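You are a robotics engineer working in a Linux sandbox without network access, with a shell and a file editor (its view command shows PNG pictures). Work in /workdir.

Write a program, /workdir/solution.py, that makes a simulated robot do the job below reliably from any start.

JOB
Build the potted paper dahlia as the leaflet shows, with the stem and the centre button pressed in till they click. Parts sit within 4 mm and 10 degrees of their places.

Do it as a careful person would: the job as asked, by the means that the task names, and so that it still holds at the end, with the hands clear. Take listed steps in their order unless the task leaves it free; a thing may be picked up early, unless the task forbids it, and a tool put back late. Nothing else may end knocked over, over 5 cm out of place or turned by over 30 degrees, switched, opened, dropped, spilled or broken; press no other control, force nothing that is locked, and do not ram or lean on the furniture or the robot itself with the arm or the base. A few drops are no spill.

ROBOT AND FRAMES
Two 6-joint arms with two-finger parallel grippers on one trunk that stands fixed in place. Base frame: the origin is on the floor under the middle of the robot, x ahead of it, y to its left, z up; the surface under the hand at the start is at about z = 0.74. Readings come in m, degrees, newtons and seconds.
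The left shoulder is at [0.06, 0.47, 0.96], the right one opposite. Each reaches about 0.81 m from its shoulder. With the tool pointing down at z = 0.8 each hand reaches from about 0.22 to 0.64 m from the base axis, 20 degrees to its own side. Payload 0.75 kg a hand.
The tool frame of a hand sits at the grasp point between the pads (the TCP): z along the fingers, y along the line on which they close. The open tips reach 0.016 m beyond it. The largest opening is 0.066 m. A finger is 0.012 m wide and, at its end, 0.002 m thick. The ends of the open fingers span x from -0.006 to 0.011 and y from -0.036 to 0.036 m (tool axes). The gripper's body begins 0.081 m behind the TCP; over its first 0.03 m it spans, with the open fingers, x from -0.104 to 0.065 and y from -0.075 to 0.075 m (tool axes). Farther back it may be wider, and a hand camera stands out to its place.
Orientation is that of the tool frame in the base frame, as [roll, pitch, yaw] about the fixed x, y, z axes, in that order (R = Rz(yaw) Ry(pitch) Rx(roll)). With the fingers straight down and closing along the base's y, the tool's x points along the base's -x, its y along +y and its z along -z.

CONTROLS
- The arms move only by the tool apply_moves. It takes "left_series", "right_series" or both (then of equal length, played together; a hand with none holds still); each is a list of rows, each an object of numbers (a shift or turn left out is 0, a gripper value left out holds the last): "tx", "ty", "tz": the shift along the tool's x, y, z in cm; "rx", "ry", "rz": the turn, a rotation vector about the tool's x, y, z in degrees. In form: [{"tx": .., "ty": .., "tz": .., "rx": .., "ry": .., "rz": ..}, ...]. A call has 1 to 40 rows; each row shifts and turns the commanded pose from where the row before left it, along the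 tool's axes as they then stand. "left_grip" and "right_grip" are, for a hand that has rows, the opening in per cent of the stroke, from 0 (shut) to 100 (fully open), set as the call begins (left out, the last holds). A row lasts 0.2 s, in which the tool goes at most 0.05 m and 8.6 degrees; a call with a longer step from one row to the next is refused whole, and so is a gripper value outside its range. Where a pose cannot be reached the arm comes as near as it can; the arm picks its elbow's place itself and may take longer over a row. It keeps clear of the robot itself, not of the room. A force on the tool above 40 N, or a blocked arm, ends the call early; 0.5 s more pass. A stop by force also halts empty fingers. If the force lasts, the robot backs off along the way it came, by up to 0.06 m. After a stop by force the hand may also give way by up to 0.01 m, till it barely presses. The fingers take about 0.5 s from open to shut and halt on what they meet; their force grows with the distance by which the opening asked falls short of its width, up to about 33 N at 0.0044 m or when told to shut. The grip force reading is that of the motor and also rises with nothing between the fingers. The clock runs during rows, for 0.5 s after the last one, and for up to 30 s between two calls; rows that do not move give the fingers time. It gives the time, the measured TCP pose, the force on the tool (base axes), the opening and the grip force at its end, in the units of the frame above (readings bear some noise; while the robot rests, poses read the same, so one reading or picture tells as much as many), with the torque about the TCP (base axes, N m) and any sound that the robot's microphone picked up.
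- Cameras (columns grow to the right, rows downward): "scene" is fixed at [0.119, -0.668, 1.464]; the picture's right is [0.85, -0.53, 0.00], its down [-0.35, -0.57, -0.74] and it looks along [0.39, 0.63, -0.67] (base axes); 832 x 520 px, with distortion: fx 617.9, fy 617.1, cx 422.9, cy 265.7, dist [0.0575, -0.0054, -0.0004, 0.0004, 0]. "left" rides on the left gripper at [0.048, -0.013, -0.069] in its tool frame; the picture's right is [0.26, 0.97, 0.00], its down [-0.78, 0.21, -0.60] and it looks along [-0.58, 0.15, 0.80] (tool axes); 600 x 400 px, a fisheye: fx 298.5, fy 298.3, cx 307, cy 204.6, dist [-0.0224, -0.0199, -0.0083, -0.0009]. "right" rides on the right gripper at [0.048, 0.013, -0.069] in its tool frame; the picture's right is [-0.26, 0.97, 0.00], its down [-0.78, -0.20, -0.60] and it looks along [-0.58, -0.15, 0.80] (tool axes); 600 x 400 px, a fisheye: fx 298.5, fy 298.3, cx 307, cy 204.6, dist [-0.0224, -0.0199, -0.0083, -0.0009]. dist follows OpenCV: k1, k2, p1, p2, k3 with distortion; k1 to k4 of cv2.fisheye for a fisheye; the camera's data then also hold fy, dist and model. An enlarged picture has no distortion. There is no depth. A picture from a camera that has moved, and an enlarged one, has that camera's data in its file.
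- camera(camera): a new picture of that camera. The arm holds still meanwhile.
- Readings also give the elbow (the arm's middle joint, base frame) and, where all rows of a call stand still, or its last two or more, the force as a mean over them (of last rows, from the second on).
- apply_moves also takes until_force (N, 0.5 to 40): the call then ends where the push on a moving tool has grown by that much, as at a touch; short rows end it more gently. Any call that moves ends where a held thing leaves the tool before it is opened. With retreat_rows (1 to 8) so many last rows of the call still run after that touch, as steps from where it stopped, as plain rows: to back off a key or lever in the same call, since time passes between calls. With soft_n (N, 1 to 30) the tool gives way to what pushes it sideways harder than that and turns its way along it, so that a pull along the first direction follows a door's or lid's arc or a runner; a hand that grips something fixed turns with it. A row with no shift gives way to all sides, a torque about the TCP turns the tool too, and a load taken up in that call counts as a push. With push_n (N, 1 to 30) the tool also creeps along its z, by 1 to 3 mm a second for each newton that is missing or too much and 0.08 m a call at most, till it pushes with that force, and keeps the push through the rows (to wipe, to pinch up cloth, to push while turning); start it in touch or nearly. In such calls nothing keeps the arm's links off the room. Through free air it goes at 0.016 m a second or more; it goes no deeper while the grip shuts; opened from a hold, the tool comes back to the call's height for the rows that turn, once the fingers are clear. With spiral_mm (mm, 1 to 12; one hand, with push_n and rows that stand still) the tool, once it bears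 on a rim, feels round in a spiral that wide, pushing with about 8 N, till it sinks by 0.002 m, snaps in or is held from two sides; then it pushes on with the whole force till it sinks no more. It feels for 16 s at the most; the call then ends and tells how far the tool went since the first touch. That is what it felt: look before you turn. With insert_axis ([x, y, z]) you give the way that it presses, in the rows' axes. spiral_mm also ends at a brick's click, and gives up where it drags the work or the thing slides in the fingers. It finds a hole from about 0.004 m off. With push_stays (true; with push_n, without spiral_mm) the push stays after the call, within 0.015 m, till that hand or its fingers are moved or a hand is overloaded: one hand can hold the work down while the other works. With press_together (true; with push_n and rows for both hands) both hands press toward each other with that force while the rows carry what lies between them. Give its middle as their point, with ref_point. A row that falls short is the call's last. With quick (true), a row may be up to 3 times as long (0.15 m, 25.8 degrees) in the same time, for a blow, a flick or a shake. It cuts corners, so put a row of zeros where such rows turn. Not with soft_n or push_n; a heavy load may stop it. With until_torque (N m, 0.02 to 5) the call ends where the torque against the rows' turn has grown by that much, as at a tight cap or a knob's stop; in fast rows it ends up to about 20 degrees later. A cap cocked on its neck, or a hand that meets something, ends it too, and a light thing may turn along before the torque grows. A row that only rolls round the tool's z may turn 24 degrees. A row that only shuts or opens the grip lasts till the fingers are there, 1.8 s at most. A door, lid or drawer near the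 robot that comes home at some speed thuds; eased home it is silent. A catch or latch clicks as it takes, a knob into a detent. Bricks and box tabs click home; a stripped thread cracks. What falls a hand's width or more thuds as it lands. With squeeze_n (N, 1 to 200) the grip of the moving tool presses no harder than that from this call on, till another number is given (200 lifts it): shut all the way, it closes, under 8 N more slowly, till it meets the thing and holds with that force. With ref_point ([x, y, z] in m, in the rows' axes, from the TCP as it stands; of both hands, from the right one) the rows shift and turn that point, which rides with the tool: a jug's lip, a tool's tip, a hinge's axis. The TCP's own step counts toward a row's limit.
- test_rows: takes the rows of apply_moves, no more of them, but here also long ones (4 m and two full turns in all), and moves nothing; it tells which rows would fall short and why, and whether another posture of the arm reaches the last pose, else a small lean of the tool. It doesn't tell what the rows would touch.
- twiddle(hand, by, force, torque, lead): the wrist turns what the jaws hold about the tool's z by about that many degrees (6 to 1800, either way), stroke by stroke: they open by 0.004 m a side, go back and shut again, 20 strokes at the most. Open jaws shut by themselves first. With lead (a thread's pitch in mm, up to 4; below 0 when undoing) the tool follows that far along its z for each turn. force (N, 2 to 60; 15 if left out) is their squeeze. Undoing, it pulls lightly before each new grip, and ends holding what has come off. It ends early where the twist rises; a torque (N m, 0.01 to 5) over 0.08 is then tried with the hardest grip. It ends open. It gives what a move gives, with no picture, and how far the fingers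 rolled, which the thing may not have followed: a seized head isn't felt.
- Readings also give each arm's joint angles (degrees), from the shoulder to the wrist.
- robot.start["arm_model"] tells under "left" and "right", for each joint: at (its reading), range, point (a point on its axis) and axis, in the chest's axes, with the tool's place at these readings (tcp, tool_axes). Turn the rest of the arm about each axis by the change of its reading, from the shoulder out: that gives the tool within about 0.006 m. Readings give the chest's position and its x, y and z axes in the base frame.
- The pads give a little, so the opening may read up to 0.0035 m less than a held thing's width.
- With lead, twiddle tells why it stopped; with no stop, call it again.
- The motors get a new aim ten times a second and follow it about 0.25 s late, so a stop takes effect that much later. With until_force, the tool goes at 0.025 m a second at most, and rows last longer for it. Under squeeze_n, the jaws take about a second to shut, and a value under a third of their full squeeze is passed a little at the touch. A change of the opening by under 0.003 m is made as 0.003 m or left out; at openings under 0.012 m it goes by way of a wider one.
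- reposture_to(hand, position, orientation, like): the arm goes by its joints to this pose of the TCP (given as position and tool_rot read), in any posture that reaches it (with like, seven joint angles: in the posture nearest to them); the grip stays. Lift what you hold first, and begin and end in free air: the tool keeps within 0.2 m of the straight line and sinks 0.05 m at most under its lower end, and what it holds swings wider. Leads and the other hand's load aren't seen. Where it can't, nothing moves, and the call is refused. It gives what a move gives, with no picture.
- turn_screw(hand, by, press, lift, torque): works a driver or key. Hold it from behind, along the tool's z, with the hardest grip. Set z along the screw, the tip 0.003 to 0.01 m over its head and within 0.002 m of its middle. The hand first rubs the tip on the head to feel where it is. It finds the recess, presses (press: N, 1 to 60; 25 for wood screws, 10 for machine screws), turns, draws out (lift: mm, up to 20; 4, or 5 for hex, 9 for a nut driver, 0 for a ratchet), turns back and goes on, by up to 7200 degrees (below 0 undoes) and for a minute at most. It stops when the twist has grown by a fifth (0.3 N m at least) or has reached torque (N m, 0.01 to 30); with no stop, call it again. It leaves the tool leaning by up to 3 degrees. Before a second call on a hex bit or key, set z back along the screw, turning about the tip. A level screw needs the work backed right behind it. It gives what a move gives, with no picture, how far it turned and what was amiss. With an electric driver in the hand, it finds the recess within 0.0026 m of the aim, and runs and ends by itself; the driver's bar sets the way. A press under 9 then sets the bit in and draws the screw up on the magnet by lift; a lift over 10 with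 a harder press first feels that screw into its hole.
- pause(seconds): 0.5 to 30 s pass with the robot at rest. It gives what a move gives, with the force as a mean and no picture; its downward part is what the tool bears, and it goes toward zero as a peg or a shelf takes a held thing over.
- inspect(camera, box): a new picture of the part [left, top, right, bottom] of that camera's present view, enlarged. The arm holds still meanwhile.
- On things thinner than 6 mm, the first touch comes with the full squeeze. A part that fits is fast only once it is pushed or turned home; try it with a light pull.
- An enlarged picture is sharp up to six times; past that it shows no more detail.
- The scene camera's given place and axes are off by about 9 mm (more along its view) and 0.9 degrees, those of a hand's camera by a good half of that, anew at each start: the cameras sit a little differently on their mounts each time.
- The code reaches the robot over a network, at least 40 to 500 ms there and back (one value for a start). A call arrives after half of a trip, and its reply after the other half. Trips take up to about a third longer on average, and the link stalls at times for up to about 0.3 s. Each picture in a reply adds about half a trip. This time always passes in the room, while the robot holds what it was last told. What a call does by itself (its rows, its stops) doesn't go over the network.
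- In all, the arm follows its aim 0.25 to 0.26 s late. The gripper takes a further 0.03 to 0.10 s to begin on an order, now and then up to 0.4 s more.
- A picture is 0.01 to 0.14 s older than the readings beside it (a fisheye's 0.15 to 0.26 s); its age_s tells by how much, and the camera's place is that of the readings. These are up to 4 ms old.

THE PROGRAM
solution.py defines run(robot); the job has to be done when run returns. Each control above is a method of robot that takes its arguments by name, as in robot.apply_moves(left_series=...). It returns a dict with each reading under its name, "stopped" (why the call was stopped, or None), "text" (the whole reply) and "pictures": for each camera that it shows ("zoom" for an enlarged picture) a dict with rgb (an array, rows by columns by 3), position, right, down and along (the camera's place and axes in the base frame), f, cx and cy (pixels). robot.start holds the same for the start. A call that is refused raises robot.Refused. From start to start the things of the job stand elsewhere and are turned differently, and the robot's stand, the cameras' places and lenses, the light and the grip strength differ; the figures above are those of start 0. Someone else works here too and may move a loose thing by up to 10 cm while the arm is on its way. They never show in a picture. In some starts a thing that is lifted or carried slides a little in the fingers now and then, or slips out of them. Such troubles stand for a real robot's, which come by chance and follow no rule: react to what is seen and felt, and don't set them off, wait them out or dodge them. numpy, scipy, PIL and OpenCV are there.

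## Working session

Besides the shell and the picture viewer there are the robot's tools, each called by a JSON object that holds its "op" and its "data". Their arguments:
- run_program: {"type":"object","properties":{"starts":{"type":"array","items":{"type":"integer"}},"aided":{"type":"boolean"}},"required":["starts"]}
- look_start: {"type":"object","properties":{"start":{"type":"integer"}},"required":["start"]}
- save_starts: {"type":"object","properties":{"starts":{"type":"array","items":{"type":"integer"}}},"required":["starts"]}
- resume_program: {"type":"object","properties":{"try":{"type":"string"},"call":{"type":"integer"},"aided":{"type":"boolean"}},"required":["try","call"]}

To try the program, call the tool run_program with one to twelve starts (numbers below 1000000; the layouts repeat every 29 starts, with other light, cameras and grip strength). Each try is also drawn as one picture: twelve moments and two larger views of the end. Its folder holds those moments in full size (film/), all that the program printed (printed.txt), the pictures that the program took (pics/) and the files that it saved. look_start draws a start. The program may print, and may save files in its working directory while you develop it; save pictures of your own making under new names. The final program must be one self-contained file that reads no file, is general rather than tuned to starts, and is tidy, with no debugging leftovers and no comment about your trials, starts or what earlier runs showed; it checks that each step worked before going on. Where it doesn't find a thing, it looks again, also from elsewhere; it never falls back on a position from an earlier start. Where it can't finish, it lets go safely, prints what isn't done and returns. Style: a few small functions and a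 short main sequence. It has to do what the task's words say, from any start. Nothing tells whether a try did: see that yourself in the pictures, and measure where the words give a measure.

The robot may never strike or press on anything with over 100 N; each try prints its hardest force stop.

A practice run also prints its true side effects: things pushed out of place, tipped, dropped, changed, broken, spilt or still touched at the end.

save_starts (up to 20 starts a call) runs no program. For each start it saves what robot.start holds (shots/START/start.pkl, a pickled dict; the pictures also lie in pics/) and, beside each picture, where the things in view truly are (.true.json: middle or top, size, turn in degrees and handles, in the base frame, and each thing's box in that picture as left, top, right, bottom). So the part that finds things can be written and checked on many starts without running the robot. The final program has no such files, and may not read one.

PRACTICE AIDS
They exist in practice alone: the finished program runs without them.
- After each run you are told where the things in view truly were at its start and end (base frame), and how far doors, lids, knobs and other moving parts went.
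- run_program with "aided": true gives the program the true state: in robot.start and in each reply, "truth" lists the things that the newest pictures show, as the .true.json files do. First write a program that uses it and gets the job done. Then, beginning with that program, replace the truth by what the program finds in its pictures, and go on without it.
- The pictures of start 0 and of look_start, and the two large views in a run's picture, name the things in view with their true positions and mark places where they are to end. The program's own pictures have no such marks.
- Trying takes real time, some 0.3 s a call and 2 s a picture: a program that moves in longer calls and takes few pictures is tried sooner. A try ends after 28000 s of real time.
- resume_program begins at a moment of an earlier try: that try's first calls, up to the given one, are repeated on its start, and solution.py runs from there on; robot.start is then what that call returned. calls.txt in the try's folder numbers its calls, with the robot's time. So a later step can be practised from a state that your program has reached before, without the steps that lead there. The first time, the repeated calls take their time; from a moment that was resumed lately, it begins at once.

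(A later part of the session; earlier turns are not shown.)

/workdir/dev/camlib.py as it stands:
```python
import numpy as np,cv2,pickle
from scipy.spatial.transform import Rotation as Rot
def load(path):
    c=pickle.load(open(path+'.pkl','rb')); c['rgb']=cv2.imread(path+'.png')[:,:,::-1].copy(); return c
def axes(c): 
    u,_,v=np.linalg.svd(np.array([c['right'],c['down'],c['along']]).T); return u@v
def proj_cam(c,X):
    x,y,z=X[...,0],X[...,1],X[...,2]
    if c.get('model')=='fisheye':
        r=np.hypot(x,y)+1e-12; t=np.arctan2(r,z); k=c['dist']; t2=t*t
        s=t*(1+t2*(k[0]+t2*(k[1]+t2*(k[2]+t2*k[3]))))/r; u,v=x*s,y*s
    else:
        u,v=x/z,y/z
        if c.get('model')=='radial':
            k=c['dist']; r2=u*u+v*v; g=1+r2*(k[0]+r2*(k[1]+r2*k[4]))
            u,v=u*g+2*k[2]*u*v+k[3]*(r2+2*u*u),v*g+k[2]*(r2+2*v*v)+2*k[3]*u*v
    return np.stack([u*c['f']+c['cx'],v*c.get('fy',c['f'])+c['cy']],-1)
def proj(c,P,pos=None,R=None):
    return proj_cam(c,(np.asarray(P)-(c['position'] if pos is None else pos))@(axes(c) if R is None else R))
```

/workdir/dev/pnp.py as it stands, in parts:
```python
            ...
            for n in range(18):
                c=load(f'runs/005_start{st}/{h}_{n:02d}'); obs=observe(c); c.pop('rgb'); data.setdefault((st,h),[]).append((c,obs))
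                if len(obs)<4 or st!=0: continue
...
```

View /workdir/runs/009_start0/leaf0.png

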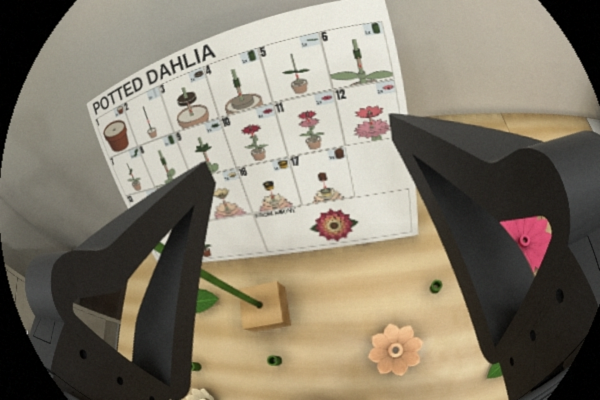

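```bash
cd /workdir; cat > dev/leafrect.py <<'EOF'
import sys; sys.path.insert(0,'dev')
from camlib import *
import json
from scipy.optimize import least_squares
sc=pickle.load(open('shots/0/start.pkl','rb'))['pictures']['scene']
cor=np.array([[447,43],[629,139],[531,309],[385,190.]])
def plane(x):
    R=Rot.from_rotvec(x[3:6]).as_matrix(); return lambda u,v: x[:3]+np.multiply.outer(u*x[6],R[:,0])+np.multiply.outer(v*x[7],R[:,1])
R0=Rot.from_matrix(np.array([[0,-1,0],[-.4,0,-.9165],[.9165,0,-.4]]).T).as_rotvec()
s=least_squares(lambda x:np.r_[(proj(sc,plane(x)(np.array([0,1,1,0]),np.array([0,0,1,1])))-cor).ravel(),1e3*(plane(x)(np.array([0,1.]),np.array([1,1.]))[:,2]-.745)],np.r_[.75,.2,1.0,R0,.4,.3])
x=s.x; print(x.round(3),s.fun.round(1)); P=plane(x); print(P(np.array([0,1,1,0]),np.array([0,0,1,1])).round(3))
W,H=int(x[6]*5000),int(x[7]*5000); u,v=np.meshgrid(np.linspace(0,1,W),np.linspace(0,1,H)); X=P(u,v)
def warp(c,im): m=proj(c,X).astype(np.float32); return cv2.remap(im,m[...,0],m[...,1],cv2.INTER_CUBIC)
ref=np.zeros((H,W,3),np.uint8)
for n in (1,6,5,3,4,2):
    c={k:np.array(v) for k,v in json.load(open(f'runs/002_start0/pics/{n:03d}_zoom.json')).items()}; w=warp(c,cv2.imread(f'runs/002_start0/pics/{n:03d}_zoom.png')); m=cv2.erode((w.min(2)>0).astype(np.uint8),np.ones((9,9)))>0; ref[m]=w[m]
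sift=cv2.SIFT_create(); k0,d0=sift.detectAndCompute(ref,None); out=np.clip(ref*1.35,0,255).astype(np.uint8)
for k in (0,1,2,3,4,5,7,6,9,10):
    im=cv2.imread(f'runs/009_start0/leaf_{k:02d}.png'); k1,d1=sift.detectAndCompute(im,None)
    g=[a for a,b in cv2.BFMatcher().knnMatch(d1,d0,k=2) if a.distance<.75*b.distance]
    if len(g)<12: continue
    Hm,inl=cv2.findHomography(np.float32([k1[a.queryIdx].pt for a in g]),np.float32([k0[a.trainIdx].pt for a in g]),cv2.RANSAC,3)
    if inl.sum()<12: continue
    w=cv2.warpPerspective(im,Hm,(W,H),flags=cv2.INTER_CUBIC); cv2.imwrite(f'view/lf_{k}.png',w); print(k,inl.sum())
cv2.imwrite('view/leaflet.png',out)
c=load('runs/006_start0/leafA'); cv2.imwrite('view/lf_A.png',np.clip(warp(c,c['rgb'][:,:,::-1])*1.5,0,255).astype(np.uint8))
cv2.imwrite('view/a.png',cv2.resize(out,None,fx=.75,fy=.75,interpolation=cv2.INTER_AREA)); print(W,H)
EOF
python3 dev/leafrect.py
```

```text
[ 0.741  0.252  1.003 -1.639  1.501 -0.866  0.415  0.298] [-0.   0.6 -0.  -0.5  0.   0.5  0.1 -0.5  0.2 -0.2]
[[ 0.741  0.252  1.003]
 [ 0.778 -0.161  1.003]
 [ 0.63  -0.174  0.745]
 [ 0.593  0.239  0.745]]
0 54
1 110
2 70
4 97
5 212
6 103
9 70
10 27
2075 1491
```

View /workdir/view/a.png

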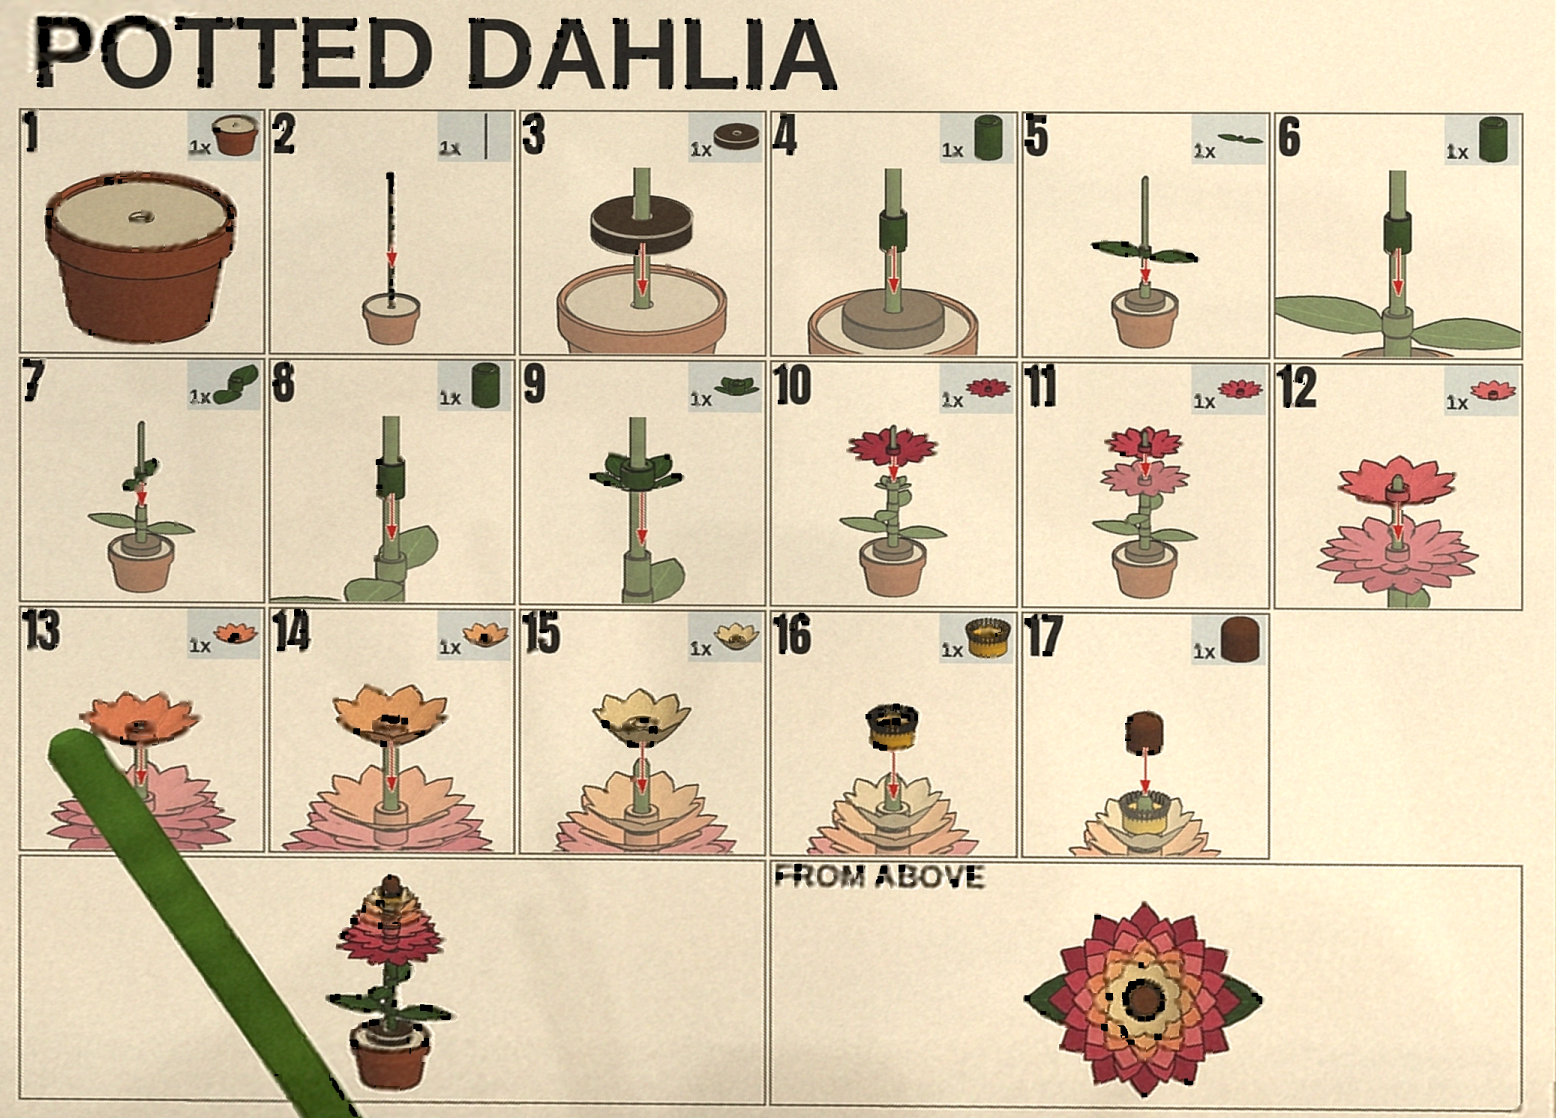

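```bash
cd /workdir; python3 - <<'EOF'
import cv2,numpy as np
im=cv2.imread('view/lf_A.png'); cx,cy=1525,1332
a=cv2.resize(im[cy-150:cy+150,cx-175:cx+175],None,fx=2.6,fy=2.6,interpolation=cv2.INTER_CUBIC)
for t in range(0,360,15):
    c,s=np.cos(np.radians(t)),np.sin(np.radians(t)); cv2.line(a,(int(455+c*345),int(390-s*345)),(int(455+c*375),int(390-s*375)),(255,0,0),1)
b=cv2.imread('view/lf_5.png'); 
b1=cv2.resize(b[520:800,700:1010],None,fx=1.39,fy=1.39,interpolation=cv2.INTER_CUBIC)
b2=cv2.resize(cv2.imread('view/lf_6.png')[520:800,1040:1350],None,fx=1.39,fy=1.39,interpolation=cv2.INTER_CUBIC)
b=np.vstack([b1,b2]); o=np.zeros((780,b.shape[1],3),np.uint8); o[:b.shape[0]]=b
cv2.imwrite('view/a.png',np.hstack([a,o]))
EOF
```

```text
(no output)
```

View /workdir/view/a.png

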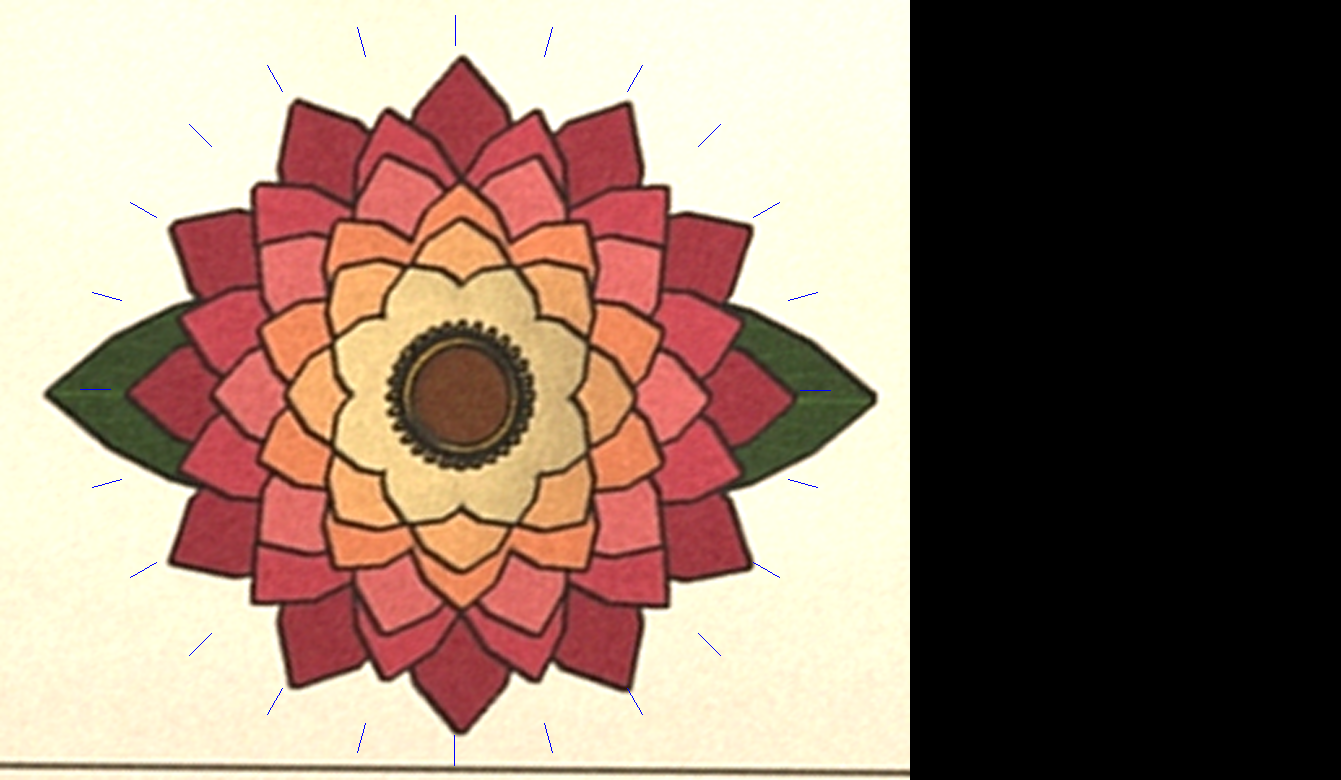

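```bash
cd /workdir
python3 - <<'EOF'
import sys; sys.path.insert(0,'dev')
from camlib import *
c=load('runs/004_start0/h_open'); z=load('runs/004_start0/h_open_z'); print({k:v for k,v in z.items() if k not in('rgb','extra','truth')}); print(c['along'])
z=load('runs/006_start0/s_00'); print(z['f'],z['cx'],z['cy'])
def feats(rgb):
    l=np.log(rgb.astype(np.float32)+4); return np.stack([l[...,0]-l[...,1],l[...,1]-l[...,2],l[...,1]],-1)
rows=[]
for n in ('0/left_05','2/left_01','7/left_03'):
    c=load('runs/005_start'+n)
    X=np.stack(np.meshgrid(np.arange(.72,.17,-.0014),np.arange(.45,-.2,-.0014),[.75],indexing='ij'),-1)[:,:,0]
    m=proj(c,X).astype(np.float32); o=cv2.remap(c['rgb'],m[...,0],m[...,1],cv2.INTER_LINEAR)
    F=feats(cv2.GaussianBlur(o,(0,0),1)); f=F.reshape(-1,3); F-=np.median(f[(f[:,2]>np.log(90))&(f[:,1]>0.2)],0)
    g=lambda v,s:np.repeat(np.clip(128+v*128/s,0,255).astype(np.uint8)[...,None],3,2)
    rows.append(np.hstack([o[:,:,::-1],g(F[...,0]+F[...,1]+.0*F[...,2],.3),g(F[...,0]-.8*F[...,1],.2)]))
cv2.imwrite('view/a.png',np.vstack(rows))
EOF
```

```text
{'position': array([0.3368, 0.2084, 1.0959]), 'right': array([-0.3001, -0.9447,  0.1322]), 'down': array([-0.9484,  0.3103,  0.0645]), 'along': array([-0.1019, -0.106 , -0.9892]), 'f': 842.3, 'cx': 299.8, 'cy': 300.2, 'age_s': 0.188}
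[-0.1019 -0.106  -0.9892]
1725.2 299.8 479.2
```

View /workdir/view/a.png

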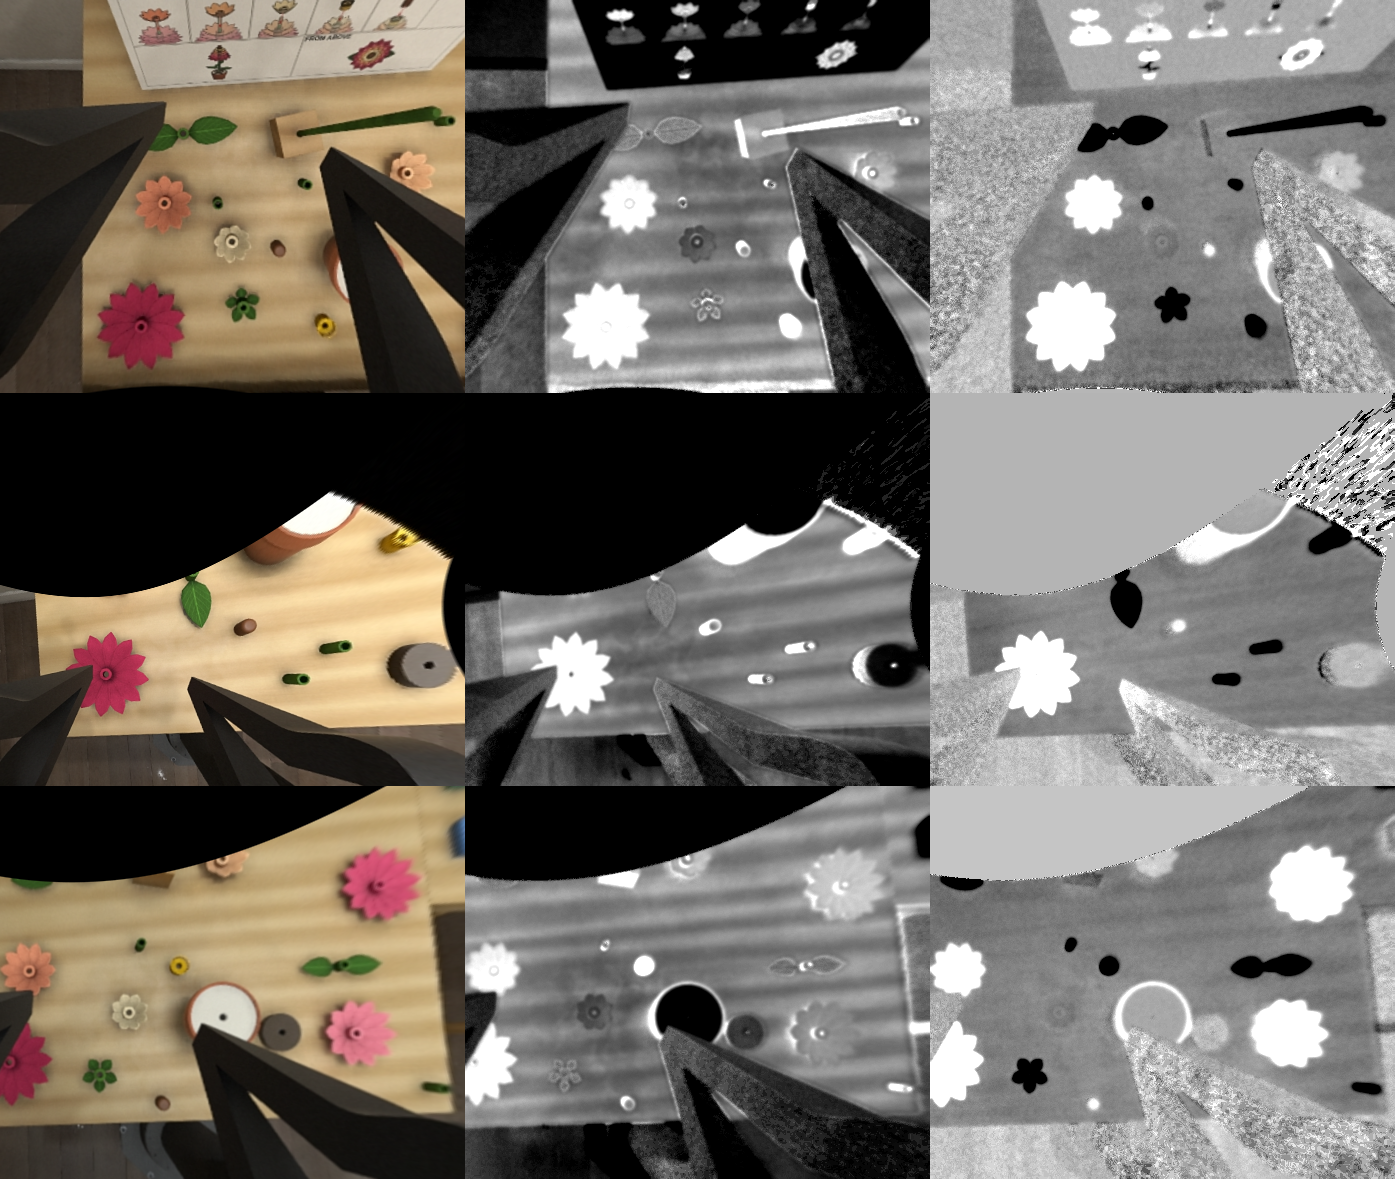

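```bash
cd /workdir
python3 - <<'EOF'
import sys; sys.path.insert(0,'dev')
from camlib import *
from kin import *
np.set_printoptions(precision=2,suppress=True,linewidth=200)
for h in SIDE:
    A=[];B=[]
    for i in range(20):
        s=pickle.load(open(f'shots/{i}/start.pkl','rb')); c=s['pictures'][h]; P,Q=pose(s,h)
        A.append(np.r_[Q.T@(c['position']-P)*1000,Q.T@c['along']*100,c['f'],c['cx'],c['cy']])
    A=np.array(A); print(h,A.mean(0),A.std(0))
EOF
cat > src/00_head.py <<'EOF'
"""Builds the potted paper dahlia.

Each hand works with its camera on top, so that it looks straight down past the fingertips.
The arms first calibrate themselves on the parts that lie on the table. Then the stem is planted,
the rings are taken by their hubs and threaded on in the leaflet's order and turn, and the button
is pressed on. Lengths are in metres and angles in degrees.
"""
from collections import namedtuple
from itertools import product

import cv2
import numpy as np
from scipy.optimize import least_squares
from scipy.spatial.transform import Rotation

EOF
cat > src/10_geometry.py <<'EOF'
# ---------------------------------------------------------------- geometry

SIDE = {"left": -1.0, "right": 1.0}
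UPPER_ARM, ELBOW_OFFSET, FOREARM, HAND = 0.3, 0.06, 0.2996, 0.1997
JOINT_LOW = np.array([-170, -95, 24, -100, 14, -171])
JOINT_HIGH = np.array([170, 67, 165, 100, 118, 171])
UP = np.array([0.0, 0.0, 1.0])


def frame(position=(0, 0, 0), rotation=None):
    pose = np.eye(4)
    pose[:3, 3] = position
    if rotation is not None:
        pose[:3, :3] = rotation
    return pose


def turn(vector):
    return Rotation.from_rotvec(vector, degrees=True).as_matrix()


def turn_of(rotation):
    return Rotation.from_matrix(rotation).as_rotvec(degrees=True)


def about_y(angle):
    c, s = np.cos(np.radians(angle)), np.sin(np.radians(angle))
    return np.array([[c, 0, s], [0, 1, 0], [-s, 0, c]])


def about_z(angle):
    c, s = np.cos(np.radians(angle)), np.sin(np.radians(angle))
    return np.array([[c, -s, 0], [s, c, 0], [0, 0, 1]])


def apply(pose, points):
    return np.asarray(points) @ pose[:3, :3].T + pose[:3, 3]


def unit(vector):
    return vector / np.linalg.norm(vector, axis=-1, keepdims=True)


def bearing(vector):
    return np.degrees(np.arctan2(vector[1], vector[0]))


def heading(angle):
    angle = np.radians(angle)
    return np.stack([np.cos(angle), np.sin(angle), 0 * angle], -1)


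def wrap(angle, period=360.0):
    return (angle + period / 2) % period - period / 2


def apart(a, b):
    """Distance in plan view."""
    return np.linalg.norm((np.asarray(a) - b)[..., :2], axis=-1)


def hand_rotation(azimuth, tilt):
    """Fingers lean from straight down toward the azimuth and close level; the camera is on top."""
    return about_z(azimuth) @ about_y(180 - tilt) @ about_z(180)


def shoulder(hand):
    return np.array([0.06, -0.47 * SIDE[hand], 0.96])


def forward(hand, q):
    """Tool pose and elbow position of the nominal arm."""
    side = SIDE[hand]
    upper = about_z(side * q[0]) @ about_y(q[1])
    elbow = shoulder(hand) + upper @ (ELBOW_OFFSET, 0, UPPER_ARM)
    fore = upper @ about_y(q[2])
    tool = fore @ about_z(side * q[3]) @ about_y(q[4]) @ about_z(side * q[5])
    return frame(elbow + fore[:, 2] * FOREARM + tool[:, 2] * HAND, tool), elbow


def inverse(hand, pose):
    """Joint angles of the nominal arm for a tool pose, or None if it is too far."""
    side = SIDE[hand]
    wrist = pose[:3, 3] - pose[:3, 2] * HAND - shoulder(hand)
    upper, skew = np.hypot(UPPER_ARM, ELBOW_OFFSET), np.arctan2(ELBOW_OFFSET, UPPER_ARM)
    cosine = (wrist @ wrist - upper ** 2 - FOREARM ** 2) / (2 * upper * FOREARM)
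    if abs(cosine) > 1:
        return None
    bend = np.arccos(cosine)
    lean = np.arctan2(np.hypot(*wrist[:2]), wrist[2]) - np.arctan2(FOREARM * np.sin(bend), upper + FOREARM * cosine)
    m = (about_z(bearing(wrist)) @ about_y(np.degrees(lean + bend))).T @ pose[:3, :3]
    return np.array([side * bearing(wrist), np.degrees(lean - skew), np.degrees(bend + skew), side * bearing(m[:, 2]),
                     np.degrees(np.arccos(np.clip(m[2, 2], -1, 1))), side * bearing((-m[2, 0], m[2, 1]))])


EOF
cat > src/20_view.py <<'EOF'
# ---------------------------------------------------------------- pictures

class View:
    """A picture with its camera's lens and pose."""

    def __init__(self, picture, correction=None):
        self.rgb = picture["rgb"]
        left, _, right = np.linalg.svd(np.array([picture["right"], picture["down"], picture["along"]]).T)
        self.pose = frame(picture["position"], left @ right)
        if correction is not None:
            self.pose = correction @ self.pose
        self.focal = np.array([picture["f"], picture.get("fy", picture["f"])])
        self.middle = np.array([picture["cx"], picture["cy"]])
        self.fisheye = np.asarray(picture["dist"]) if picture.get("model") == "fisheye" else None

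    @property
    def eye(self):
        return self.pose[:3, 3]

    def project(self, points):
        local = (np.asarray(points) - self.eye) @ self.pose[:3, :3]
        if self.fisheye is None:
            return local[..., :2] / np.maximum(local[..., 2:], 1e-6) * self.focal + self.middle
        radius = np.linalg.norm(local[..., :2], axis=-1, keepdims=True) + 1e-12
        angle = np.minimum(np.arctan2(radius, local[..., 2:]), 1.2)
        return local[..., :2] / radius * self._bent(angle) * self.focal + self.middle

    def ray(self, pixels):
        flat = (np.asarray(pixels, float) - self.middle) / self.focal
        radius = np.linalg.norm(flat, axis=-1, keepdims=True) + 1e-12
        angle = np.arctan(radius) if self.fisheye is None else radius.copy()
        for _ in range(0 if self.fisheye is None else 12):
            angle += radius - self._bent(angle)
        return np.concatenate([flat / radius * np.sin(angle), np.cos(angle)], -1) @ self.pose[:3, :3].T

    def at_height(self, pixels, height):
        ray = self.ray(pixels)
        return self.eye + ray * (height - self.eye[2]) / ray[..., 2:]

    def sample(self, points):
        """Colours at a two-dimensional array of points; black outside the picture."""
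        pixels = self.project(points).astype(np.float32)
        return cv2.remap(self.rgb.astype(np.float32), pixels[..., 0], pixels[..., 1], cv2.INTER_LINEAR)

    def _bent(self, angle):
        return angle * (1 + angle ** 2 * np.polyval(self.fisheye[::-1], angle ** 2))


def plan_grid(middle, reach, step):
    """A level grid of points round the middle; rows run along y and columns along x."""
    offsets = np.arange(-round(reach / step), round(reach / step) + 1) * step
    return np.stack(np.meshgrid(offsets, offsets, [0.0]), -1)[:, :, 0] + middle


def tones(rgb):
    """Logarithms of red over green, green over blue, and green."""
    logs = np.log(rgb + 4.0)
    return np.stack([logs[..., 0] - logs[..., 1], logs[..., 1] - logs[..., 2], logs[..., 1]], -1)


def wood_tone(tone):
    """The tone of the table, which is most of what is bright and yellowish."""
    flat = tone.reshape(-1, 3)
    flat = flat[(flat[:, 0] > 0) & (flat[:, 0] < 0.4) & (flat[:, 1] > 0.17) & (flat[:, 1] < 0.65) & (flat[:, 2] > 4.1)]
    if len(flat) < 200:
        return None
    return np.median(flat[flat[:, 2] > np.percentile(flat[:, 2], 85) - 0.6], axis=0)


EOF
cat > src/30_find.py <<'EOF'
# ---------------------------------------------------------------- finding things on the table

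Sighting = namedtuple("Sighting", "name position view clean")


def colour_masks(tone):
    """Where each colour of the kit is, from tones relative to the table's."""
    red, yellow, light = tone[..., 0], tone[..., 1], tone[..., 2]
    warm, rich = red - 0.8 * yellow, red + yellow
    return {
        "wood": (abs(warm) < 0.06) & (rich > -0.17) & (rich < 0.6) & (light > -1.0),
        "green": (red < -0.2) & (yellow > 0.05),
        "yellow": (red > -0.15) & (yellow > 0.55) & (light > -1.1),
        "pink": (red > 0.2) & (yellow < -0.2) & (warm > 0.45),
        "coral": (warm > 0.17) & (yellow > -0.2) & (light > -0.9),
        "peach": (warm > 0.055) & (warm < 0.24) & (rich > -0.03) & (light > -0.75),
        "cream": (abs(warm) < 0.07) & (rich < -0.06 - 0.2 * np.minimum(light, 0.2)) & (light > -0.6),
        "brown": (warm > 0.07) & (rich > 0.05) & (light < -0.45),
        "grey": (warm > 0.02) & (warm < 0.25) & (rich < 0.08) & (light < -0.35) & (light > -1.3),
        "white": (rich < -0.2) & (light > -0.25),
    }


def blobs(mask, seam):
    """The filled outlines of a mask, after closing its seams."""
    mask = cv2.morphologyEx(mask.astype(np.uint8), cv2.MORPH_OPEN, np.ones((2, 2), np.uint8), anchor=(0, 0)) if False else mask.astype(np.uint8)
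    mask = cv2.morphologyEx(mask, cv2.MORPH_CLOSE, cv2.getStructuringElement(cv2.MORPH_ELLIPSE, (seam, seam)))
    return [c for c in cv2.findContours(mask, cv2.RETR_EXTERNAL, cv2.CHAIN_APPROX_NONE)[0] if len(c) > 20]
EOF
```

```text
left [ 47.76 -12.79 -69.55 -57.67  15.28  80.25 298.5  307.   204.6 ] [0.6  0.75 0.18 0.09 0.09 0.06 0.   0.   0.  ]
right [ 47.9   12.67 -69.35 -57.7  -15.26  80.24 298.5  307.   204.6 ] [0.4  0.29 0.18 0.06 0.08 0.04 0.   0.   0.  ]
```

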